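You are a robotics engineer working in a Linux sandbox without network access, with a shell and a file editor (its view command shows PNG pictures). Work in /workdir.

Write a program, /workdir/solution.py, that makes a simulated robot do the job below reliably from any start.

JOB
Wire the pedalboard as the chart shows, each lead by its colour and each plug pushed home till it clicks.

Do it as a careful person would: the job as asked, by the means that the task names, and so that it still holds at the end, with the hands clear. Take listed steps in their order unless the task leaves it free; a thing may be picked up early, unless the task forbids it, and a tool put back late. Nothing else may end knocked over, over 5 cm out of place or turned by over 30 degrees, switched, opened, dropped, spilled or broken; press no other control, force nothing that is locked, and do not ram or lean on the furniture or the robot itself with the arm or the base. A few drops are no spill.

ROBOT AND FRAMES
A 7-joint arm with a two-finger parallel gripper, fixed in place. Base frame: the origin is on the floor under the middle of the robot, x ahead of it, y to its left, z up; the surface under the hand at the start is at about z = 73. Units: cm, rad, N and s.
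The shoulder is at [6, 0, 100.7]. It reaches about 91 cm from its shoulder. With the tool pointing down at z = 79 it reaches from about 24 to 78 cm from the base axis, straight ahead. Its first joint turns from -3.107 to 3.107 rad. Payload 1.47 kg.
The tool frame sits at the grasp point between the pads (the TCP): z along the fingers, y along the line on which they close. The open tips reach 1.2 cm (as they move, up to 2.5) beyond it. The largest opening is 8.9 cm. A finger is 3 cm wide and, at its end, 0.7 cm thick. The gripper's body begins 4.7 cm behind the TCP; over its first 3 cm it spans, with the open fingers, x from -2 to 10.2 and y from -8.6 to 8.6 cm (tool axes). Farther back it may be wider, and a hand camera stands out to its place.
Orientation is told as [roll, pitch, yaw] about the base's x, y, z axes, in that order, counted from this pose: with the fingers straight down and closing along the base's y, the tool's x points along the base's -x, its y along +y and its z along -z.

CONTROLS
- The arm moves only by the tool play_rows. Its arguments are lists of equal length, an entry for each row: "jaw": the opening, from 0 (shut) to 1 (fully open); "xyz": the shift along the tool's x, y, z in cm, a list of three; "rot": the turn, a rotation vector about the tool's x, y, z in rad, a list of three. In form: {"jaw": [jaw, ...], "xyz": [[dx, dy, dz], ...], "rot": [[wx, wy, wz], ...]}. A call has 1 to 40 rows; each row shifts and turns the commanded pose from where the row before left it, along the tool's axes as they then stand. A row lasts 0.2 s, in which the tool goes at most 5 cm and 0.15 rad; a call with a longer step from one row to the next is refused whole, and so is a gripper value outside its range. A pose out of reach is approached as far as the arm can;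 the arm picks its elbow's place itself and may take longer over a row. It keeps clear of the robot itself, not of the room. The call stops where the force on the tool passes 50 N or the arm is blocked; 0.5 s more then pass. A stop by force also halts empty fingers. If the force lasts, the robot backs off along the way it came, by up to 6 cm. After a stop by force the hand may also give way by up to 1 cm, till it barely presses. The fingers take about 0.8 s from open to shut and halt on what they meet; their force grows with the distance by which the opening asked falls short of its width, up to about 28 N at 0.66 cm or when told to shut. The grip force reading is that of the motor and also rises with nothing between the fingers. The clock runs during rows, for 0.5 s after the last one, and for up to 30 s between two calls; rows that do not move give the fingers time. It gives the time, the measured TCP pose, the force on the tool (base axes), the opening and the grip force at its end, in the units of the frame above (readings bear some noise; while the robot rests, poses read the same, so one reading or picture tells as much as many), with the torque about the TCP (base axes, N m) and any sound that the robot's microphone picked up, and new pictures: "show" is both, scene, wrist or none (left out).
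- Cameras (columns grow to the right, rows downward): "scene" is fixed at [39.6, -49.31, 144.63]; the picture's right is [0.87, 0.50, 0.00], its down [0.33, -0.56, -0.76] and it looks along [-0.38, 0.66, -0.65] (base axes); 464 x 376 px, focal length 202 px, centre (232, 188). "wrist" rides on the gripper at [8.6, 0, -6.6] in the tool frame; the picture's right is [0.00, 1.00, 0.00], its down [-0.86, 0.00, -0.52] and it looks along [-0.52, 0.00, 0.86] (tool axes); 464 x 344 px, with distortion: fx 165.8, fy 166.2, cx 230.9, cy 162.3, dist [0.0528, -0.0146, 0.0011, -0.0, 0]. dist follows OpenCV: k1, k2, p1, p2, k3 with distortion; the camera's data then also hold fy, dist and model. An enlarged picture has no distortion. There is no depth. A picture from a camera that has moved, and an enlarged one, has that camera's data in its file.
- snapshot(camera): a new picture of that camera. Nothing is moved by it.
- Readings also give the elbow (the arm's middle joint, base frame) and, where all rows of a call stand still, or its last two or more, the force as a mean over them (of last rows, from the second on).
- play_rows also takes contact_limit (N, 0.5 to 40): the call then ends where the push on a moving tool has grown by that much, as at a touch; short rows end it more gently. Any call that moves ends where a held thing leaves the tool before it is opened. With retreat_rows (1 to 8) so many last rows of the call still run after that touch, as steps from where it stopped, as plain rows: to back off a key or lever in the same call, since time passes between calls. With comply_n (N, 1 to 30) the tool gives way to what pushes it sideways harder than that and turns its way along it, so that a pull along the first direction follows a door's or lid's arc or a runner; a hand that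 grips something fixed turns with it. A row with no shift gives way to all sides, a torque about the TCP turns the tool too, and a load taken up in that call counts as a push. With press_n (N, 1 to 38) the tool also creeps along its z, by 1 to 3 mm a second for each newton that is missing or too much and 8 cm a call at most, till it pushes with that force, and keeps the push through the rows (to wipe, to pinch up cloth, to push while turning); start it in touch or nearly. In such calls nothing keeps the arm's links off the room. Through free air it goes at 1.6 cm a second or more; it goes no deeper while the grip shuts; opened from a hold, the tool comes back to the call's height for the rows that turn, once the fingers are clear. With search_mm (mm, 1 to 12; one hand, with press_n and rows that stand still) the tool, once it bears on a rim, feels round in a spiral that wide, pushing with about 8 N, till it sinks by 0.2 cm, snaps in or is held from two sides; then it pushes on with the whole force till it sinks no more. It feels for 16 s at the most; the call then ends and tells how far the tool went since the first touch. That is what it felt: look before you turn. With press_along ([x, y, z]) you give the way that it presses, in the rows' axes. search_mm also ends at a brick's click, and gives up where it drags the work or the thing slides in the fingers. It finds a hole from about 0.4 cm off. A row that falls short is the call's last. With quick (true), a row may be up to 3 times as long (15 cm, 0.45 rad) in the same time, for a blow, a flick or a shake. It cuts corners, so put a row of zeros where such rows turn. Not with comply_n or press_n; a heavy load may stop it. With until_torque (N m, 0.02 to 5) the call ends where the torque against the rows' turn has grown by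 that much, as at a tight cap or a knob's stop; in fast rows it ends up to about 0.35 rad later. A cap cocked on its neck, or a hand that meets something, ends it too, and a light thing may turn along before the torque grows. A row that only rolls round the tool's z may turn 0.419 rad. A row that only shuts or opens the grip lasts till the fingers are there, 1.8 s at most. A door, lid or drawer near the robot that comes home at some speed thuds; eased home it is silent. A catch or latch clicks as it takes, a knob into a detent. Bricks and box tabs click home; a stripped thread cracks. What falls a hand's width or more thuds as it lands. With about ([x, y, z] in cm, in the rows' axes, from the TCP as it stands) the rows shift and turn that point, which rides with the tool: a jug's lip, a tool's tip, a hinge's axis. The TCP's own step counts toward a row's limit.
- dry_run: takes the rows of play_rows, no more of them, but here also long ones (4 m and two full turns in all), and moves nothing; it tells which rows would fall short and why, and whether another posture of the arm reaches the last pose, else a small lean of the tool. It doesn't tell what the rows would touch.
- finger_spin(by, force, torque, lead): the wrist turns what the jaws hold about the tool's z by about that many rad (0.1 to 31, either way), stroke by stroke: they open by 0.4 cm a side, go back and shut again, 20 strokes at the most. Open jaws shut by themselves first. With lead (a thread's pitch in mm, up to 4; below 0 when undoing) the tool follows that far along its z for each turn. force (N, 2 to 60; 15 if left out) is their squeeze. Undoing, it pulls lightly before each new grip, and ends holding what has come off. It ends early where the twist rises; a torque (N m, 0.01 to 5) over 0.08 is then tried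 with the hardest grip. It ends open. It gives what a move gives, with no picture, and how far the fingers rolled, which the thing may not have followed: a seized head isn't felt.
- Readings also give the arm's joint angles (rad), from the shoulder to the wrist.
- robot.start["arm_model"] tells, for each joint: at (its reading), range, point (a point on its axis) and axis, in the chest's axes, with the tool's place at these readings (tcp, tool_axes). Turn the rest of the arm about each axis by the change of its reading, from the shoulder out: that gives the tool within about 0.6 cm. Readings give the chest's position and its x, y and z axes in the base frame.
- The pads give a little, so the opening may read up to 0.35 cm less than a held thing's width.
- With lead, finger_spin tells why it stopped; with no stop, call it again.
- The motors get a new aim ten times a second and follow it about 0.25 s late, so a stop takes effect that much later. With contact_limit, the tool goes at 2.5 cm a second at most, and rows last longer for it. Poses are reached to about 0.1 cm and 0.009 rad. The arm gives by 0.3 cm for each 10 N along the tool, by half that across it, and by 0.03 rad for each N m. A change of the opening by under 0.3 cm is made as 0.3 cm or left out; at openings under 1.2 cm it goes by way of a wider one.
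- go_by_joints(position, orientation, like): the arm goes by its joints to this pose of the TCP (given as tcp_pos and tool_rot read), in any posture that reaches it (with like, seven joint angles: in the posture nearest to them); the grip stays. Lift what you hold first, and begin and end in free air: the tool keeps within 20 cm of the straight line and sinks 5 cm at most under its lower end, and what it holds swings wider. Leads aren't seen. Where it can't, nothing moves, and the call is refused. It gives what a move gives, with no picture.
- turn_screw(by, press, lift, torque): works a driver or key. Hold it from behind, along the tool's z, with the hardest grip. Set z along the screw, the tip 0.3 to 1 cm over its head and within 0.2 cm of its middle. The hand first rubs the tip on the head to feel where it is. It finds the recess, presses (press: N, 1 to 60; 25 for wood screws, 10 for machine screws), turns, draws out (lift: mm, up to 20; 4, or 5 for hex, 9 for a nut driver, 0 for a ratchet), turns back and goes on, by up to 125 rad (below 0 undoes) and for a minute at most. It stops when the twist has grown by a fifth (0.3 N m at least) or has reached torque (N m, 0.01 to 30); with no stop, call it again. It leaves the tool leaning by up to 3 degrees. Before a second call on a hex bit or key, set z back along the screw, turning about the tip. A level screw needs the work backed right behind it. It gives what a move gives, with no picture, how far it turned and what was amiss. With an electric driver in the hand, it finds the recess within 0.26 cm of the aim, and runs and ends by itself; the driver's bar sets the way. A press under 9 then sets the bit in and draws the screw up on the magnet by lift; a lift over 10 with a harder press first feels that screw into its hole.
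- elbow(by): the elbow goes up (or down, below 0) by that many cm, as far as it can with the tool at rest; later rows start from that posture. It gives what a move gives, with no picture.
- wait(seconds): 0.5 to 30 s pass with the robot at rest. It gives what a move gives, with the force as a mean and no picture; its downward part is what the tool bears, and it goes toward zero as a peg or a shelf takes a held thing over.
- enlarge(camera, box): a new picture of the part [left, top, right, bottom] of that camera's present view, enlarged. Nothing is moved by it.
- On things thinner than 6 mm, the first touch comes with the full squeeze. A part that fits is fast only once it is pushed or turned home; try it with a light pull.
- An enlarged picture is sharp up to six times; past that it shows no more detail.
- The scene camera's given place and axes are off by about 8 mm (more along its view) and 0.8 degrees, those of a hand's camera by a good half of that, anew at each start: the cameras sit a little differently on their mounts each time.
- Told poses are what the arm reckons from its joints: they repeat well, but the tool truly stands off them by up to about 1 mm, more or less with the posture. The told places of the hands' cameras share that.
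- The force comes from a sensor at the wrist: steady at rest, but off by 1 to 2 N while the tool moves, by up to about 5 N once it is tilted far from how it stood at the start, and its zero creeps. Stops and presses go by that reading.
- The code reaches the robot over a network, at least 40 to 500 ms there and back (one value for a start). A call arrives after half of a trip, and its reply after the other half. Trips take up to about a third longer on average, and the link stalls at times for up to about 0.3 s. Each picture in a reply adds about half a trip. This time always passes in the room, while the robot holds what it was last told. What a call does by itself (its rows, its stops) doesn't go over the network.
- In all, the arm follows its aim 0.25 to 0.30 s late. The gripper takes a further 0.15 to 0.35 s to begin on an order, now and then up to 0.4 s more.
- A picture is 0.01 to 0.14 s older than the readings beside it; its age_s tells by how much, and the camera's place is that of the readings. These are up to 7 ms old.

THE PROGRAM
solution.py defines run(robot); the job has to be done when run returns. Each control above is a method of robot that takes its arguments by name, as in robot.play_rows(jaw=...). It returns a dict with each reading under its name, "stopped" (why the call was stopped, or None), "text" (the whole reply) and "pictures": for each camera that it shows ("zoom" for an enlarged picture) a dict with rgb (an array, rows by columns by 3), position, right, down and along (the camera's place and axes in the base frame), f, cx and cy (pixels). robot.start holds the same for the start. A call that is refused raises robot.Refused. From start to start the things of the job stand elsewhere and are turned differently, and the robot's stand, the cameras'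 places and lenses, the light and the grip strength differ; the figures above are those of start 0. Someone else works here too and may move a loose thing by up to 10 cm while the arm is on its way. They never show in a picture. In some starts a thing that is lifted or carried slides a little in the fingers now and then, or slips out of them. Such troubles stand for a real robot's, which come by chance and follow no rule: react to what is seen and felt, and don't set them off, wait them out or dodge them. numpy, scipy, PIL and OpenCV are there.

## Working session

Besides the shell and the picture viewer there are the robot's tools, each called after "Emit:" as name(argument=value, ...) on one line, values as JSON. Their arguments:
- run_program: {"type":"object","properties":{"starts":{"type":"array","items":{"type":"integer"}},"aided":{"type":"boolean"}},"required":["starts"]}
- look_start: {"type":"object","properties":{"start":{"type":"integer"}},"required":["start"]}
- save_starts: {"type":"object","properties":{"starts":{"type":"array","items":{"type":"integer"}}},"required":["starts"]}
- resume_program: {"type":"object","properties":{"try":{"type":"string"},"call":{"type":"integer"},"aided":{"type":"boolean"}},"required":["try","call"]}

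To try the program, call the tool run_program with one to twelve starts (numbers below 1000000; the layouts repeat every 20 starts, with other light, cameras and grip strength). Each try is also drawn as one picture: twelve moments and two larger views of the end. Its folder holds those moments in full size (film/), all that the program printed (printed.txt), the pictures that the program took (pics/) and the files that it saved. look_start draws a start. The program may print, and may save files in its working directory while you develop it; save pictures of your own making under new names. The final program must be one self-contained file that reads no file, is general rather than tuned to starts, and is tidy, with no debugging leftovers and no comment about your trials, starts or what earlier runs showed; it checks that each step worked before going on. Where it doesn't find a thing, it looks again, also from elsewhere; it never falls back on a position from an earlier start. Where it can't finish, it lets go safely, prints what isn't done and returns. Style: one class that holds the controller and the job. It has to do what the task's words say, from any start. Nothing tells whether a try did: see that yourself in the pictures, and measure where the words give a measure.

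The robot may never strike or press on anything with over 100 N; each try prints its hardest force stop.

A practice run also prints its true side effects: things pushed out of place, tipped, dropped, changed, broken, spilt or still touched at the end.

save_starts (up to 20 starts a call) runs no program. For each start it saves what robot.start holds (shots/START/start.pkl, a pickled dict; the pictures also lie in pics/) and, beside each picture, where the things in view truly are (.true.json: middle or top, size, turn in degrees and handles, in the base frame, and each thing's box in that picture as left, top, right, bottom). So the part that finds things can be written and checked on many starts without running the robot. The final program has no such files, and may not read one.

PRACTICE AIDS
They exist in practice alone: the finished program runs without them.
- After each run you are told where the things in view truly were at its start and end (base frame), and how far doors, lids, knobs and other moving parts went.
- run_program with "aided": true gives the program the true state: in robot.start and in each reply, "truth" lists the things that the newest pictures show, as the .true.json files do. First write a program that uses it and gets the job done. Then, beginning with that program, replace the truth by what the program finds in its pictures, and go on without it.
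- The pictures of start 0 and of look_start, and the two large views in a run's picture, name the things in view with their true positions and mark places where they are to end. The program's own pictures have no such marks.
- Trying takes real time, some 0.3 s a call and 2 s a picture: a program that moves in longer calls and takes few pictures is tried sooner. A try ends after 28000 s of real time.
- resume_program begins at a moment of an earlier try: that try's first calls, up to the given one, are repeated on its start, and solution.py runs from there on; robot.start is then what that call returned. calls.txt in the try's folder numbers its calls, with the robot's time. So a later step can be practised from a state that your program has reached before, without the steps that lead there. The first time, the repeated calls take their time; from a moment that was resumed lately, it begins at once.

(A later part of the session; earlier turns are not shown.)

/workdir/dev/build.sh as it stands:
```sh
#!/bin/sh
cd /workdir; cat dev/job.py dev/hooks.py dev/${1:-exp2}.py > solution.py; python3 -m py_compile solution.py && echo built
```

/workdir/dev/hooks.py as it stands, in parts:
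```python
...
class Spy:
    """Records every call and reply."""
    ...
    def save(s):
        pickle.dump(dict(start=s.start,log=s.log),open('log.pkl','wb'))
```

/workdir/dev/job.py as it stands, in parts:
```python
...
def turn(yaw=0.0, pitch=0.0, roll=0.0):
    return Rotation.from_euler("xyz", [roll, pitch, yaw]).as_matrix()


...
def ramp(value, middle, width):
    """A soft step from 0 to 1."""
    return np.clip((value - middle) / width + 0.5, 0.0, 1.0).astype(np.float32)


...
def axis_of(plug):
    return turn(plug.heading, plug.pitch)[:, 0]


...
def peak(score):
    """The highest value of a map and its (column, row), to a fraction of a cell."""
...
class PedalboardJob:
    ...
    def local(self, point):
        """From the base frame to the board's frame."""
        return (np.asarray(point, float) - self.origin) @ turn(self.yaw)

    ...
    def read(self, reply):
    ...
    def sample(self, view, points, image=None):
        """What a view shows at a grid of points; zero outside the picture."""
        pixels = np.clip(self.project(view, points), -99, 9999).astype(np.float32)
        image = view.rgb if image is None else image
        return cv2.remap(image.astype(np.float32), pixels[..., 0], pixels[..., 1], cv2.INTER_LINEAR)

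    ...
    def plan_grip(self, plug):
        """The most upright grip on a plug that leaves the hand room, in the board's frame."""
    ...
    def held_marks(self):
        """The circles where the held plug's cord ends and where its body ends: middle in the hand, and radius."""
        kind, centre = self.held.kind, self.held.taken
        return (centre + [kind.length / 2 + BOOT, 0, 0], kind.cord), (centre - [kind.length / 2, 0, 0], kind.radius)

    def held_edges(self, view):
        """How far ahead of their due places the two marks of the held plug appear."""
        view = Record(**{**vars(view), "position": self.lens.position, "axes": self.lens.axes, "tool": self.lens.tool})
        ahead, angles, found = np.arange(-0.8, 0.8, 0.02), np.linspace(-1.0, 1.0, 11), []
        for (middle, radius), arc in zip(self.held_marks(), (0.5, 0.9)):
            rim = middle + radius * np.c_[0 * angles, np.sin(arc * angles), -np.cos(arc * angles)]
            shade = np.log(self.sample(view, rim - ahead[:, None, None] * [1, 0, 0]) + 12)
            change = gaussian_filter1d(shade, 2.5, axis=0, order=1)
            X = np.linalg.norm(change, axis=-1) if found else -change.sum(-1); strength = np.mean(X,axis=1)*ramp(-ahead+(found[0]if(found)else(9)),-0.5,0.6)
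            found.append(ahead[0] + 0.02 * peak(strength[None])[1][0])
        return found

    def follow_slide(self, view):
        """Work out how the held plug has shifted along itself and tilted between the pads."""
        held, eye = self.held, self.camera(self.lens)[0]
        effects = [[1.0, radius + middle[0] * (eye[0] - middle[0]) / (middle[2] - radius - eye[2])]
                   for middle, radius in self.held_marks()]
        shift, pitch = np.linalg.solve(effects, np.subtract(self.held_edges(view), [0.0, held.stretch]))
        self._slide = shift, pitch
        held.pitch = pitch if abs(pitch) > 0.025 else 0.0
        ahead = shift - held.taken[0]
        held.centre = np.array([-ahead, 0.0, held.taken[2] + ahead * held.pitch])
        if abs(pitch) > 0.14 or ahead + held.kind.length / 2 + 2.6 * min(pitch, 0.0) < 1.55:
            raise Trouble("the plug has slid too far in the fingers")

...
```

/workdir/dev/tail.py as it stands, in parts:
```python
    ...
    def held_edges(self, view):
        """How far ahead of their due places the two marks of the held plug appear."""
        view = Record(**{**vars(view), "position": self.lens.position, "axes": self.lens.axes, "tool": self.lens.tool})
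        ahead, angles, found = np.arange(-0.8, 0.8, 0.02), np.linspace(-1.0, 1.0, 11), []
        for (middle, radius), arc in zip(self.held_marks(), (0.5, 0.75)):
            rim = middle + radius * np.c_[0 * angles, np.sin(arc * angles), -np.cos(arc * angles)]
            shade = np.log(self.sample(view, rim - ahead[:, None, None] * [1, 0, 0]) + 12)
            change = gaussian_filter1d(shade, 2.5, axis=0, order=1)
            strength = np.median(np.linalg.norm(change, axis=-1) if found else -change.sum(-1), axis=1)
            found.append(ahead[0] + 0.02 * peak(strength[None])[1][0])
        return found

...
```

```bash
cd /workdir/dev && for v in "0.9 0.4" "0.9 0.7" "0.75 0.5"; do set -- $v; python3 - "$1" "$2" <<'E'
import sys
t=open('tail.py').read()
t=t.replace("(0.5, 0.75)",f"(0.5, {sys.argv[1]})").replace("strength = np.median(np.linalg.norm(change, axis=-1) if found else -change.sum(-1), axis=1)",f"""unlike = np.linalg.norm(np.roll(shade, 7, axis=0) - shade[:8].mean(0), axis=-1)
            strength = np.mean(np.linalg.norm(change, axis=-1) * np.exp(-(unlike / {sys.argv[2]}) ** 2), axis=1)""")
open('job.py','w').write(open('head.py').read()+t)
E
echo "== $v"; python3 t15.py 010 011; done
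```

```text
== 0.9 0.4
010_start0 white 45 ref 0.11 -0.32
010_start0 white 49 0.12 0.11 shift 0.17 up 2.1 true 0
010_start0 white 67 ref 0.15 -0.34
010_start0 white 71 0.12 0.18 shift 0.20 up 3.2 true 0
010_start0 blue 205 ref -0.06 -0.59
010_start0 blue 209 -0.08 0.03 shift 0.04 up 3.6 true 0
010_start0 purple 236 ref 0.11 -0.34
010_start0 purple 240 0.08 0.12 shift 0.15 up 3.1 true 0
010_start0 purple 259 ref 0.12 -0.34
010_start0 purple 263 0.11 0.15 shift 0.18 up 2.8 true 0
010_start0 yellow 306 ref 0.16 -0.26
010_start0 yellow 310 0.12 -0.18 shift 0.04 up -3.3 true 0
010_start1 white 45 ref 0.01 -0.38
010_start1 white 70 ref -0.03 -0.58
010_start1 white 74 -0.02 -0.0 shift 0.04 up 2.4 true 0
010_start1 blue 177 ref -0.01 -0.45
010_start1 blue 181 -0.02 0.1 shift 0.11 up 3.4 true 0
010_start11 white 45 ref 0.11 -0.31
010_start11 white 49 0.11 0.12 shift 0.17 up 2.2 true 0
010_start11 white 68 ref 0.07 -0.6
010_start11 blue 171 ref 0.07 -0.62
010_start11 blue 175 0.08 0.33 shift 0.28 up 5.4 true 0
010_start11 purple 198 ref 0.14 -0.3
010_start11 purple 202 0.06 0.13 shift 0.15 up 3.2 true 1
010_start11 yellow 267 ref 0.08 -0.28
010_start11 yellow 271 0.07 0.07 shift 0.12 up 2.1 true 0
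010_start2 white 46 ref 0.07 -0.46
010_start2 white 50 0.02 0.03 shift 0.08 up 2.4 true 0
010_start2 white 70 ref 0.0 -0.59
010_start2 white 74 0.03 0.03 shift 0.08 up 2.2 true 0
010_start2 red 212 ref 0.07 -0.62
010_start2 purple 288 -0.57 0.11 shift -0.25 up 12.9 true 0
010_start2 yellow 359 -0.22 -0.1 shift -0.12 up 4.0 true 2
010_start7 white 47 ref 0.08 -0.34
010_start7 white 51 0.06 0.09 shift 0.13 up 2.9 true 0
010_start7 white 71 ref 0.04 -0.5
010_start7 purple 238 ref 0.07 -0.55
010_start7 purple 242 -0.45 -0.42 shift -0.38 up 2.9 true 0
010_start7 yellow 311 -0.1 -0.09 shift -0.06 up 2.1 true 0
010_start8 white 46 ref -0.15 -0.53
010_start8 white 50 -0.22 -0.2 shift -0.16 up 2.7 true 1
010_start8 purple 210 -0.56 -0.16 shift -0.36 up 8.4 true 0
010_start8 purple 233 -0.58 -0.08 shift -0.35 up 10.0 true 0
010_start8 yellow 253 ref -0.14 -0.57
010_start8 yellow 257 -0.18 -0.14 shift -0.11 up 3.0 true 1
011_start20 red 143 -0.73 0.02 shift -0.35 up 12.4 true 0
011_start20 red 169 -0.7 0.15 shift -0.23 up 14.5 true 0
011_start20 blue 193 -0.73 0.14 shift -0.25 up 14.7 true 0
011_start20 purple 243 -0.5 0.16 shift -0.22 up 12.8 true 0
011_start20 purple 266 -0.45 0.01 shift -0.25 up 9.3 true 0
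011_start20 purple 316 -0.59 0.25 shift -0.26 up 15.9 true 0
011_start20 yellow 356 -0.59 -0.04 shift -0.35 up 10.9 true 0
011_start22 red 96 -0.71 -0.03 shift -0.37 up 10.1 true 4
011_start22 red 123 -0.74 -0.07 shift -0.39 up 10.2 true 0
011_start22 red 148 -0.74 0.0 shift -0.35 up 11.5 true 0
011_start22 blue 174 -0.72 -0.06 shift -0.37 up 10.3 true 0
011_start22 blue 199 0.72 0.28 shift 0.50 up -6.7 true 11
011_start22 blue 218 -0.73 -0.17 shift -0.44 up 8.5 true -1
011_start23 red 97 -0.73 -0.24 shift -0.47 up 7.4 true 0
011_start23 blue 147 -0.75 -0.09 shift -0.40 up 10.1 true 0
011_start23 blue 173 -0.75 -0.08 shift -0.38 up 10.4 true 0
011_start23 purple 199 -0.59 -0.08 shift -0.37 up 8.9 true 0
011_start23 purple 222 -0.57 -0.02 shift -0.32 up 9.9 true 0
011_start24 red 98 -0.74 -0.04 shift -0.36 up 10.9 true 0
011_start24 blue 149 -0.74 -0.25 shift -0.48 up 7.6 true 0
011_start24 blue 176 -0.74 0.02 shift -0.31 up 12.3 true 0
011_start24 purple 224 -0.24 0.05 shift -0.12 up 5.5 true 0
011_start24 yellow 247 -0.28 -0.06 shift -0.18 up 4.2 true 0
011_start27 red 94 -0.73 -0.03 shift -0.34 up 11.3 true 0
011_start27 red 140 -0.77 -0.1 shift -0.42 up 10.1 true 1
011_start27 blue 167 -0.72 0.02 shift -0.32 up 11.6 true 5
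011_start27 blue 219 -0.74 0.05 shift -0.34 up 12.1 true 0
011_start27 purple 245 -0.42 -0.06 shift -0.25 up 6.8 true 0
011_start27 purple 267 -0.47 0.12 shift -0.20 up 11.2 true 0
011_start30 red 119 -0.74 -0.02 shift -0.34 up 11.2 true 0
011_start30 blue 145 -0.76 -0.13 shift -0.43 up 9.6 true 0
011_start30 blue 170 -0.74 0.02 shift -0.33 up 11.6 true -1
011_start30 purple 219 -0.54 0.04 shift -0.27 up 10.5 true 0
0.95 0 36 [-0.25  0.  ] [0.23 0.  ]
0.95 1 36 [0.05 2.14] [0.16 2.85]
0.95 2 38 [0.15 2.88] [0.25 4.63]
3 0 27 [-0.02  0.  ] [0.24 0.  ]
3 1 21 [0.09 0.67] [0.04 1.49]
3 2 28 [0.51 7.33] [0.34 6.65]
== 0.9 0.7
010_start0 white 45 ref 0.12 -0.25
010_start0 white 49 0.12 0.12 shift 0.18 up 2.1 true 0
010_start0 white 67 ref 0.15 -0.29
010_start0 white 71 0.14 0.18 shift 0.21 up 3.0 true 0
010_start0 yellow 306 ref 0.15 -0.25
010_start0 yellow 310 0.12 0.13 shift 0.18 up 2.3 true 0
010_start1 white 45 ref 0.01 -0.36
010_start11 white 45 ref 0.12 -0.3
010_start11 white 49 0.12 0.12 shift 0.17 up 2.1 true 0
010_start11 yellow 267 ref 0.08 -0.27
010_start11 yellow 271 0.07 0.08 shift 0.13 up 2.1 true 0
010_start2 white 46 ref 0.06 -0.43
010_start2 white 50 0.04 0.04 shift 0.10 up 2.3 true 0
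010_start2 yellow 359 -0.21 -0.11 shift -0.12 up 3.8 true 2
010_start7 white 47 ref 0.08 -0.31
010_start7 white 51 0.07 0.09 shift 0.14 up 2.8 true 0
011_start20 red 143 -0.73 0.01 shift -0.35 up 12.2 true 0
011_start20 red 169 -0.71 0.15 shift -0.24 up 14.4 true 0
011_start20 blue 193 -0.72 0.14 shift -0.25 up 14.5 true 0
011_start22 red 96 -0.72 -0.03 shift -0.37 up 10.3 true 4
011_start22 red 123 -0.74 -0.07 shift -0.39 up 10.2 true 0
011_start22 red 148 -0.74 0.0 shift -0.35 up 11.5 true 0
011_start22 blue 174 -0.73 -0.06 shift -0.37 up 10.3 true 0
011_start22 blue 199 0.71 0.29 shift 0.50 up -6.5 true 11
011_start22 blue 218 -0.73 -0.17 shift -0.44 up 8.5 true -1
011_start23 red 97 -0.73 -0.25 shift -0.48 up 7.2 true 0
011_start23 blue 147 -0.75 -0.09 shift -0.40 up 9.9 true 0
011_start23 blue 173 -0.75 -0.08 shift -0.38 up 10.3 true 0
011_start24 red 98 -0.74 -0.04 shift -0.37 up 10.9 true 0
011_start24 blue 149 -0.73 -0.26 shift -0.48 up 7.5 true 0
011_start24 blue 176 -0.74 0.01 shift -0.31 up 12.1 true 0
011_start24 purple 224 -0.24 0.05 shift -0.12 up 5.3 true 0
011_start24 yellow 247 -0.27 -0.06 shift -0.18 up 3.9 true 0
011_start27 red 94 -0.73 -0.02 shift -0.34 up 11.4 true 0
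011_start27 red 140 -0.75 -0.11 shift -0.41 up 9.7 true 1
011_start27 blue 167 -0.72 0.03 shift -0.32 up 11.7 true 5
011_start27 blue 219 -0.75 0.05 shift -0.34 up 12.2 true 0
011_start30 red 119 -0.74 -0.02 shift -0.34 up 11.3 true 0
011_start30 blue 145 -0.75 -0.12 shift -0.42 up 9.7 true 0
011_start30 blue 170 -0.74 0.03 shift -0.32 up 11.7 true -1
0.95 0 36 [-0.11  0.  ] [0.16 0.  ]
0.95 1 36 [0.01 0.9 ] [0.03 0.88]
0.95 2 38 [0.02 0.33] [0.06 1.11]
3 0 27 [0.08 0.  ] [0.02 0.  ]
3 1 21 [0.08 0.16] [0.03 0.3 ]
3 2 28 [0.52 7.4 ] [0.33 6.5 ]
== 0.75 0.5
010_start0 white 45 ref 0.11 -0.27
010_start0 white 49 0.12 0.12 shift 0.17 up 2.1 true 0
010_start0 white 67 ref 0.15 -0.31
010_start0 white 71 0.13 0.18 shift 0.20 up 3.2 true 0
010_start0 yellow 306 ref 0.15 -0.28
010_start0 yellow 310 0.12 0.13 shift 0.18 up 2.4 true 0
010_start1 white 45 ref 0.01 -0.39
010_start11 white 45 ref 0.11 -0.32
010_start11 white 49 0.11 0.12 shift 0.17 up 2.1 true 0
010_start11 white 68 ref 0.07 -0.57
010_start11 blue 171 ref 0.07 -0.55
010_start11 blue 175 0.08 0.23 shift 0.23 up 3.8 true 0
010_start11 yellow 267 ref 0.08 -0.28
010_start11 yellow 271 0.07 0.07 shift 0.12 up 2.0 true 0
010_start2 white 46 ref 0.07 -0.46
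010_start2 white 50 0.03 0.04 shift 0.09 up 2.3 true 0
010_start2 purple 288 -0.57 0.11 shift -0.26 up 12.7 true 0
010_start2 yellow 359 -0.21 -0.09 shift -0.12 up 3.9 true 2
010_start7 white 47 ref 0.08 -0.36
010_start7 white 51 0.06 0.09 shift 0.13 up 2.8 true 0
010_start8 white 46 ref -0.15 -0.55
010_start8 white 50 -0.22 -0.2 shift -0.16 up 2.6 true 1
010_start8 purple 210 -0.56 -0.15 shift -0.35 up 8.6 true 0
010_start8 purple 233 -0.58 -0.08 shift -0.35 up 9.9 true 0
011_start20 red 143 -0.73 0.03 shift -0.34 up 12.6 true 0
011_start20 red 169 -0.7 0.15 shift -0.23 up 14.6 true 0
011_start20 blue 193 -0.72 0.15 shift -0.25 up 14.8 true 0
011_start20 purple 243 -0.49 0.15 shift -0.22 up 12.5 true 0
011_start20 purple 316 -0.6 0.25 shift -0.26 up 15.9 true 0
011_start22 red 96 -0.71 -0.03 shift -0.37 up 10.2 true 4
011_start22 red 123 -0.74 -0.06 shift -0.39 up 10.2 true 0
011_start22 red 148 -0.74 0.0 shift -0.35 up 11.4 true 0
011_start22 blue 174 -0.73 -0.06 shift -0.37 up 10.3 true 0
011_start22 blue 199 0.72 0.28 shift 0.50 up -6.6 true 11
011_start22 blue 218 -0.73 -0.19 shift -0.45 up 8.3 true -1
011_start23 red 97 -0.73 -0.24 shift -0.48 up 7.3 true 0
011_start23 blue 147 -0.75 -0.07 shift -0.39 up 10.1 true 0
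011_start23 blue 173 -0.75 -0.08 shift -0.38 up 10.3 true 0
011_start23 purple 199 -0.59 -0.08 shift -0.37 up 9.0 true 0
011_start24 red 98 -0.74 -0.03 shift -0.36 up 11.0 true 0
011_start24 blue 149 -0.74 -0.25 shift -0.48 up 7.6 true 0
011_start24 blue 176 -0.74 0.02 shift -0.31 up 12.2 true 0
011_start24 purple 224 -0.24 0.05 shift -0.12 up 5.4 true 0
011_start24 yellow 247 -0.28 -0.07 shift -0.18 up 4.0 true 0
011_start27 red 94 -0.73 -0.03 shift -0.34 up 11.3 true 0
011_start27 red 140 -0.76 -0.11 shift -0.42 up 9.9 true 1
011_start27 blue 167 -0.72 0.03 shift -0.32 up 11.7 true 5
011_start27 blue 219 -0.74 0.06 shift -0.33 up 12.4 true 0
011_start27 purple 267 -0.45 0.13 shift -0.19 up 11.0 true 0
011_start30 red 119 -0.74 -0.02 shift -0.34 up 11.2 true 0
011_start30 blue 145 -0.76 -0.12 shift -0.42 up 9.7 true 0
011_start30 blue 170 -0.74 0.02 shift -0.33 up 11.6 true -1
0.95 0 36 [-0.14  0.  ] [0.2 0. ]
0.95 1 36 [0.06 1.81] [0.15 2.76]
0.95 2 38 [0.08 1.58] [0.2  3.86]
3 0 27 [0.05 0.  ] [0.13 0.  ]
3 1 21 [0.08 0.34] [0.03 0.82]
3 2 28 [0.52 7.42] [0.33 6.55]
```

```bash
cd /workdir/dev && python3 - <<'E'
t=open('tail.py').read()
a=t.index('        ahead, angles, found = np.arange(-0.8'); b=t.index('    def follow_slide')
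t=t[:a]+'''        ahead, angles, changes = np.arange(-0.8, 0.8, 0.02), np.linspace(-1.0, 1.0, 11), []
        for (middle, radius), arc in zip(self.held_marks(), (0.5, 0.9)):
            rim = middle + radius * np.c_[0 * angles, np.sin(arc * angles), -np.cos(arc * angles)]
            shade = np.log(self.sample(view, rim - ahead[:, None, None] * [1, 0, 0]) + 12)
            changes.append(gaussian_filter1d(shade, 2.5, axis=0, order=1))
        cord_end = ahead[0] + 0.02 * peak(-changes[0].mean((1, 2))[None])[1][0]
        front = np.linalg.norm(changes[1], axis=-1).mean(1) * (1 - 0.5 * ramp(ahead, cord_end + 0.28, 0.2))
        return cord_end, ahead[0] + 0.02 * peak(front[None])[1][0]

'''+t[b:]
open('tail.py','w').write(t)
open('job.py','w').write(open('head.py').read()+t)
E
python3 t15.py 010 011 | tail -14; rm head.py tail.py
cat > exp2.py <<'E'
np.set_printoptions(precision=2,suppress=True,linewidth=220)
class Dev(PedalboardJob):
    def truth(s,colour,near):
        for e in s.robot.log[::-1]:
            T=e['reply'].get('truth')
            if T:
                c=[(near-s.local(t['centre']),t.get('tilt',90)-90) for t in T if t['name'].startswith(colour) and 'plug' in t['name']]
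                return min(c,key=lambda x:np.linalg.norm(x[0])) if c else ('-',)
        return ('-',)
    def t(s): return f"[{s.robot.n} t={s.reply['time']:.0f}]"
    def calibrate(s,sg):
        r=super().calibrate(sg); print(s.t(),'board',r,s.origin,round(s.yaw,4),s.mount.round(3).tolist()); return r
    def survey(s,*a,**k):
        super().survey(*a,**k); print(s.t(),'survey',' '.join(f"{l.colour[0]}{p.centre[:2].round(1)}h{p.heading:.1f}" for l in s.leads for p in l.loose))
    def close_look(s,*a):
        s._fits=()
        try: return super().close_look(*a)
        finally:
            if s._fits:
                f,g=s._fits; k=f.lead.kind; b=g if g.score>f.score+.15 else f
                print(s.t(),'fit',f.lead.colour,f.centre[:2],f"h{f.heading:.2f} s{f.score:.2f} | dz{g.centre[2]-f.centre[2]:.2f} p{g.pitch:.2f} s{g.score:.2f}",'err',*s.truth(f.lead.colour,b.centre+axis_of(b)*(k.pin-.8)/2))
    def take(s,p):
        g=s.plan_grip(p)
        try: return super().take(p)
        finally: print(s.t(),f'  take roll {g.roll} gap {g.gap:.2f} open {s.opening}',s.local(s.tcp)-g.position,'j7',s.reply['joint angles'][6],f'stretch {s.held.stretch:.2f}' if s.held else '')
    def carry_to(s,so):
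        n=s.robot.n; r=super().carry_to(so)
        dry=sum(e['name']=='dry_run' for e in s.robot.log[n:])
        print(s.t(),'  carry',so,'roll',r,'dry',dry,'open',s.opening,'q',np.round(s.reply['joint angles'],1)[[0,2,6]]); return r
    def put_back(s): print(s.t(),'  put back'); return super().put_back()
    def rock(s,so):
        f=s.force; super().rock(so); print(s.t(),'  rock',s._push[0].round(2),s._push[1],f@turn(s.yaw),'->',s.force@turn(s.yaw),s.clicked)
    def find_cord(s,l,n):
        g=super().find_cord(l,n); print(s.t(),'  cord near',n,g); return g
    def check_sockets(s):
        super().check_sockets(); print(s.t(),'seats',' '.join(f'{a}:{b}/{c}' for a,b,c in s._seat))
    def look_ahead(s):
        s._note={'held':s.held.taken.copy(),'colour':s.held.lead.colour}; v=super().look_ahead(); s._note={}; return v
    def follow_slide(s,v):
        try: super().follow_slide(v)
        finally:
            k=s.held.kind; c=s.local(s.tcp+s.axes@(s.held.taken-[(k.pin-.8)/2,0,0]))
            print(s.t(),f'  slide {s._slide[0]:.2f} up {-np.degrees(s._slide[1]):.1f} truth err',*s.truth(s.held.lead.colour,c))
    def follow_socket(s,v,so):
        r=super().follow_socket(v,so); print(s.t(),f'  ring {s._ring[0]:.2f}',s._ring[1]); return r
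    def push_home(s,so,roll,rise):
        n=s.robot.n; r=super().push_home(so,roll,rise); print(s.t(),'  push',so,r,rise,f'{s._push[0]:.2f}',*s._push[1:],'max',max(np.linalg.norm(e['reply']['wrist_force']) for e in s.robot.log[n:] if e['name']=='play_rows').round(1)); return r
def run(robot):
    import contextlib,io
    spy=Spy(robot); j=Dev(spy); spy.job=j
    with open('dev.txt','w') as f, contextlib.redirect_stdout(f):
        try: j.run()
        finally: spy.save()
    T=open('dev.txt').read().split('\n')
    print(T[-2],[t[:45] for t in T if ' lead: ' in t],'retries',sum('push' in t and 'False' in t for t in T),'rocks',sum(' rock ' in t for t in T))
E
./build.sh
```

```text
010_start2 yellow 359 -0.21 -0.12 shift -0.14 up 2.9 true 2
011_start22 red 96 -0.26 -0.03 shift -0.15 up 3.4 true 4
011_start22 blue 199 -0.42 0.3 shift -0.06 up 10.8 true 11
011_start27 blue 167 -0.31 0.01 shift -0.14 up 4.9 true 5
0.95 0 36 [-0.02  0.  ] [0.02 0.  ]
0.95 1 36 [0.01 0.37] [0.02 0.36]
0.95 2 38 [-0.01 -0.12] [0.02 0.34]
3 0 27 [0.08 0.  ] [0.02 0.  ]
3 1 21 [0.1  0.27] [0.03 0.35]
3 2 28 [0.11 0.99] [0.13 0.74]
built
```

Emit:
run_program(starts=[20,22,27,43,46,56], aided=true)

```text
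start 20: the program ran to its end; ended at 642 s after 334 calls; force stops 0; side effects: none; picture: runs/012_start20/film.png
truly, at the start (base frame, cm): red patch lead middle [20.8, 53.2, 74.3]; red jack plug middle [27.6, 43.8, 74.7], turned 125.0 degrees; red jack plug middle [30.3, 46.4, 74.7], turned 134.0 degrees; blue patch lead middle [62.3, 12.0, 74.3]; blue jack plug middle [53.8, 17.7, 74.7], turned 134.0 degrees; blue jack plug middle [56.5, 20.4, 74.7], turned 153.0 degrees; yellow power lead middle [13.5, 49.1, 74.2]; yellow power plug middle [18.7, 41.3, 74.5], turned 143.0 degrees; yellow power plug middle [21.3, 44.0, 74.5], turned 139.0 degrees; white power lead middle [37.5, 25.3, 74.2]; white power plug middle [29.5, 30.6, 74.5], turned 132.0 degrees; white power plug middle [32.2, 33.3, 74.5], turned 132.0 degrees; purple power lead middle [57.8, 5.2, 74.2]; purple power plug middle [48.6, 11.6, 74.5], turned 130.0 degrees; purple power plug middle [51.3, 14.3, 74.5], turned 139.0 degrees
truly, at the end (base frame, cm): red patch lead middle [36.7, 34.4, 77.0]; red jack plug middle [37.5, 46.4, 78.8], turned 9.0 degrees; red jack plug middle [48.3, 35.8, 78.8], turned -45.0 degrees; blue patch lead middle [46.9, 24.2, 77.3]; blue jack plug middle [55.8, 28.3, 78.8], turned -68.0 degrees; blue jack plug middle [52.5, 31.5, 78.8], turned -44.0 degrees; yellow power lead middle [32.1, 39.5, 77.2]; yellow power plug middle [34.9, 48.1, 78.8], turned -16.0 degrees; yellow power plug middle [40.3, 42.8, 78.8], turned -46.0 degrees; white power lead middle [43.6, 31.8, 76.5]; white power plug middle [42.4, 40.6, 78.8], turned -95.0 degrees; white power plug middle [50.0, 33.2, 78.8], turned -43.0 degrees; purple power lead middle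 [45.1, 26.3, 77.3]; purple power plug middle [57.5, 25.7, 78.8], turned -101.0 degrees; purple power plug middle [44.6, 38.5, 78.8], turned -44.0 degrees; pedalboard middle [51.6, 42.4, 78.4], turned -45.0 degrees
all plugs are home [] retries 0 rocks 0

start 22: the program ran to its end; ended at 549 s after 334 calls; force stops 0; side effects: none; picture: runs/012_start22/film.png
truly, at the start (base frame, cm): red patch lead middle [10.4, 56.7, 74.3]; red jack plug middle [17.3, 47.3, 74.7], turned 126.0 degrees; red jack plug middle [19.9, 50.0, 74.7], turned 135.0 degrees; blue patch lead middle [52.2, 15.7, 74.3]; blue jack plug middle [43.7, 21.4, 74.7], turned 134.0 degrees; blue jack plug middle [46.3, 24.1, 74.7], turned 153.0 degrees; yellow power lead middle [3.1, 52.5, 74.2]; yellow power plug middle [8.4, 44.8, 74.5], turned 144.0 degrees; yellow power plug middle [11.0, 47.5, 74.5], turned 139.0 degrees; white power lead middle [27.3, 28.9, 74.2]; white power plug middle [19.3, 34.1, 74.5], turned 132.0 degrees; white power plug middle [21.9, 36.8, 74.5], turned 132.0 degrees; purple power lead middle [47.7, 8.9, 74.2]; purple power plug middle [38.5, 15.2, 74.5], turned 131.0 degrees; purple power plug middle [41.2, 17.9, 74.5], turned 139.0 degrees; pedalboard middle [41.3, 46.0, 78.4], turned -44.0 degrees
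truly, at the end (base frame, cm): red patch lead middle [26.4, 38.0, 77.1]; red jack plug middle [27.1, 50.0, 78.8], turned 12.0 degrees; red jack plug middle [37.9, 39.4, 78.8], turned -45.0 degrees; blue patch lead middle [36.7, 27.7, 77.3]; blue jack plug middle [45.5, 32.0, 78.8], turned -126.0 degrees; blue jack plug middle [42.2, 35.1, 78.8], turned -44.0 degrees; yellow power lead middle [21.7, 43.0, 77.2]; yellow power plug middle [24.5, 51.7, 78.8], turned 61.0 degrees; yellow power plug middle [30.0, 46.4, 78.8], turned -45.0 degrees; white power lead middle [31.2, 34.7, 76.8]; white power plug middle [39.7, 36.9, 78.8], turned 136.0 degrees; white power plug middle [32.1, 44.2, 78.8], turned -145.0 degrees; purple power lead middle [34.8, 29.9, 77.3]; purple power plug middle [47.2, 29.4, 78.8], turned 154.0 degrees; purple power plug middle [34.2, 42.2, 78.8], turned -44.0 degrees; pedalboard middle [41.3, 46.1, 78.4], turned -44.0 degrees
all plugs are home [] retries 0 rocks 0

start 27: the program ran to its end; ended at 535 s after 332 calls; force stops 0; side effects: none; picture: runs/012_start27/film.png
truly, at the start (base frame, cm): red patch lead middle [16.4, 72.2, 74.3]; red jack plug middle [23.1, 62.7, 74.7], turned 118.0 degrees; red jack plug middle [25.8, 65.4, 74.7], turned 134.0 degrees; blue patch lead middle [57.7, 30.9, 74.3]; blue jack plug middle [49.3, 36.6, 74.7], turned 127.0 degrees; blue jack plug middle [52.0, 39.2, 74.7], turned 169.0 degrees; yellow power plug middle [14.2, 60.3, 74.5], turned 140.0 degrees; yellow power plug middle [16.9, 63.0, 74.5], turned 141.0 degrees; white power lead middle [33.0, 44.3, 74.2]; white power plug middle [25.0, 49.6, 74.5], turned 129.0 degrees; white power plug middle [27.7,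 52.2, 74.5], turned 134.0 degrees; purple power lead middle [53.2, 24.1, 74.2]; purple power plug middle [44.1, 30.5, 74.5], turned 135.0 degrees; purple power plug middle [46.8, 33.1, 74.5], turned 135.0 degrees; pedalboard middle [47.1, 61.2, 78.4], turned -45.0 degrees
truly, at the end (base frame, cm): red patch lead middle [32.1, 53.3, 77.1]; red jack plug middle [33.0, 65.4, 78.8], turned 108.0 degrees; red jack plug middle [43.6, 54.6, 78.8], turned -45.0 degrees; blue patch lead middle [42.4, 43.0, 77.3]; blue jack plug middle [51.2, 47.1, 78.8], turned -84.0 degrees; blue jack plug middle [48.0, 50.4, 78.8], turned -45.0 degrees; yellow power lead middle [27.5, 58.4, 77.2]; yellow power plug middle [30.4, 67.1, 78.8], turned 5.0 degrees; yellow power plug middle [35.8, 61.7, 78.8], turned -46.0 degrees; white power lead middle [38.9, 50.5, 76.6]; white power plug middle [37.9, 59.5, 78.8], turned -84.0 degrees; white power plug middle [45.4, 52.1, 78.8], turned -44.0 degrees; purple power lead middle [40.5, 45.2, 77.3]; purple power plug middle [52.9, 44.6, 78.8], turned -95.0 degrees; purple power plug middle [40.1, 57.4, 78.8], turned -44.0 degrees; pedalboard middle [47.1, 61.3, 78.4], turned -45.0 degrees
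all plugs are home [] retries 0 rocks 0

start 43: the program ran to its end; ended at 625 s after 337 calls; force stops 0; side effects: none; picture: runs/012_start43/film.png
truly, at the start (base frame, cm): red patch lead middle [8.1, 66.3, 74.3]; red jack plug middle [15.0, 56.8, 74.7], turned 125.0 degrees; red jack plug middle [17.6, 59.5, 74.7], turned 134.0 degrees; blue patch lead middle [49.8, 25.2, 74.3]; blue jack plug middle [41.3, 30.8, 74.7], turned 134.0 degrees; blue jack plug middle [44.0, 33.5, 74.7], turned 153.0 degrees; yellow power lead middle [0.9, 62.2, 74.2]; yellow power plug middle [6.1, 54.4, 74.5], turned 143.0 degrees; white power lead middle [24.9, 38.4, 74.2]; purple power lead middle [45.2, 18.4, 74.2]; purple power plug middle [36.1, 24.7, 74.5], turned 130.0 degrees; purple power plug middle [38.8, 27.4, 74.5], turned 139.0 degrees; pedalboard middle [39.0, 55.5, 78.4], turned -45.0 degrees; grey job board middle [39.0, 55.5, 73.5], turned -45.0 degrees
truly, at the end (base frame, cm): red patch lead middle [24.0, 47.5, 77.1]; red jack plug middle [24.9, 59.5, 78.8], turned 107.0 degrees; red jack plug middle [35.6, 48.9, 78.8], turned -45.0 degrees; blue patch lead middle [34.3, 37.4, 77.3]; blue jack plug middle [43.2, 41.4, 78.8], turned -72.0 degrees; blue jack plug middle [39.9, 44.6, 78.8], turned -44.0 degrees; yellow power lead middle [19.4, 52.6, 77.2]; yellow power plug middle [22.3, 61.2, 78.8], turned 24.0 degrees; yellow power plug middle [27.7, 55.9, 78.8], turned -46.0 degrees; white power lead middle [30.8, 44.7, 76.8]; white power plug middle [29.8, 53.8, 78.8], turned -46.0 degrees; white power plug middle [37.3, 46.3, 78.8], turned -44.0 degrees; purple power lead middle [32.5, 39.4, 77.3]; purple power plug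 middle [44.9, 38.9, 78.8], turned -120.0 degrees; purple power plug middle [31.9, 51.7, 78.8], turned -44.0 degrees; pedalboard middle [39.0, 55.5, 78.4], turned -45.0 degrees
all plugs are home [] retries 0 rocks 0

start 46: the program ran to its end; ended at 589 s after 361 calls; force stops 0; side effects: none; picture: runs/012_start46/film.png
truly, at the start (base frame, cm): red patch lead middle [16.4, 65.1, 74.3]; red jack plug middle [23.1, 55.7, 74.7], turned 118.0 degrees; red jack plug middle [25.8, 58.3, 74.7], turned 134.0 degrees; blue patch lead middle [57.7, 23.8, 74.3]; blue jack plug middle [49.3, 29.5, 74.7], turned 127.0 degrees; blue jack plug middle [52.0, 32.2, 74.7], turned 169.0 degrees; yellow power lead middle [9.0, 61.1, 74.2]; yellow power plug middle [14.2, 53.3, 74.5], turned 140.0 degrees; yellow power plug middle [16.9, 55.9, 74.5], turned 141.0 degrees; white power lead middle [33.0, 37.2, 74.2]; white power plug middle [25.0, 42.5, 74.5], turned 129.0 degrees; white power plug middle [27.7, 45.2, 74.5], turned 134.0 degrees; purple power lead middle [53.2, 17.0, 74.2]; purple power plug middle [44.1, 23.4, 74.5], turned 135.0 degrees; purple power plug middle [46.8, 26.1, 74.5], turned 135.0 degrees
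truly, at the end (base frame, cm): red patch lead middle [32.0, 46.2, 77.0]; red jack plug middle [32.9, 58.2, 78.8], turned -1.0 degrees; red jack plug middle [43.7, 47.5, 78.8], turned -45.0 degrees; blue patch lead middle [42.3, 36.1, 77.3]; blue jack plug middle [51.2, 40.1, 78.8], turned -141.0 degrees; blue jack plug middle [48.0, 43.3, 78.8], turned -45.0 degrees; yellow power lead middle [27.5, 51.3, 77.2]; yellow power plug middle [35.8, 54.6, 78.8], turned -45.0 degrees; white power lead middle [38.7, 43.5, 77.0]; white power plug middle [37.9, 52.5, 78.8], turned -119.0 degrees; white power plug middle [45.4, 45.0, 78.8], turned -32.0 degrees; purple power lead middle [40.5, 38.1, 77.3]; purple power plug middle [52.9, 37.5, 78.8], turned -64.0 degrees; purple power plug middle [40.1, 50.4, 78.8], turned -45.0 degrees; pedalboard middle [47.1, 54.2, 78.4], turned -45.0 degrees; grey job board middle [47.2, 54.2, 73.5], turned -45.0 degrees
all plugs are home ['blue lead: the plug has slid too far in the f'] retries 0 rocks 0

start 56: the program ran to its end; ended at 563 s after 331 calls; force stops 0; side effects: none; picture: runs/012_start56/film.png
truly, at the start (base frame, cm): red patch lead middle [12.8, 54.5, 74.3]; red jack plug middle [19.6, 45.0, 74.7], turned 118.0 degrees; red jack plug middle [22.3, 47.7, 74.7], turned 134.0 degrees; blue patch lead middle [54.2, 13.2, 74.3]; blue jack plug middle [45.8, 18.9, 74.7], turned 127.0 degrees; blue jack plug middle [48.4, 21.6, 74.7], turned 169.0 degrees; yellow power lead middle [5.5, 50.4, 74.2]; yellow power plug middle [10.7, 42.7, 74.5], turned 140.0 degrees; yellow power plug middle [13.3, 45.3, 74.5], turned 141.0 degrees; white power lead middle [29.4, 26.6, 74.2]; white power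 plug middle [21.4, 31.9, 74.5], turned 129.0 degrees; white power plug middle [24.1, 34.6, 74.5], turned 134.0 degrees; purple power lead middle [49.6, 6.4, 74.2]; purple power plug middle [40.5, 12.8, 74.5], turned 135.0 degrees; purple power plug middle [43.2, 15.5, 74.5], turned 135.0 degrees; pedalboard middle [43.6, 43.6, 78.4], turned -45.0 degrees
truly, at the end (base frame, cm): red patch lead middle [28.6, 35.7, 77.1]; red jack plug middle [29.5, 47.7, 78.8], turned 110.0 degrees; red jack plug middle [40.2, 37.0, 78.8], turned -45.0 degrees; blue patch lead middle [38.7, 25.4, 77.3]; blue jack plug middle [47.7, 29.5, 78.8], turned -89.0 degrees; blue jack plug middle [44.4, 32.6, 78.8], turned -45.0 degrees; yellow power lead middle [24.1, 40.8, 77.2]; yellow power plug middle [26.9, 49.4, 78.8], turned -24.0 degrees; yellow power plug middle [32.3, 44.0, 78.8], turned -45.0 degrees; white power lead middle [35.4, 32.9, 76.6]; white power plug middle [34.4, 41.9, 78.8], turned -74.0 degrees; white power plug middle [41.9, 34.4, 78.8], turned -44.0 degrees; purple power lead middle [36.9, 27.5, 77.3]; purple power plug middle [49.4, 26.9, 78.8], turned -130.0 degrees; purple power plug middle [36.5, 39.8, 78.8], turned -45.0 degrees; pedalboard middle [43.6, 43.6, 78.4], turned -45.0 degrees
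all plugs are home [] retries 0 rocks 0
```

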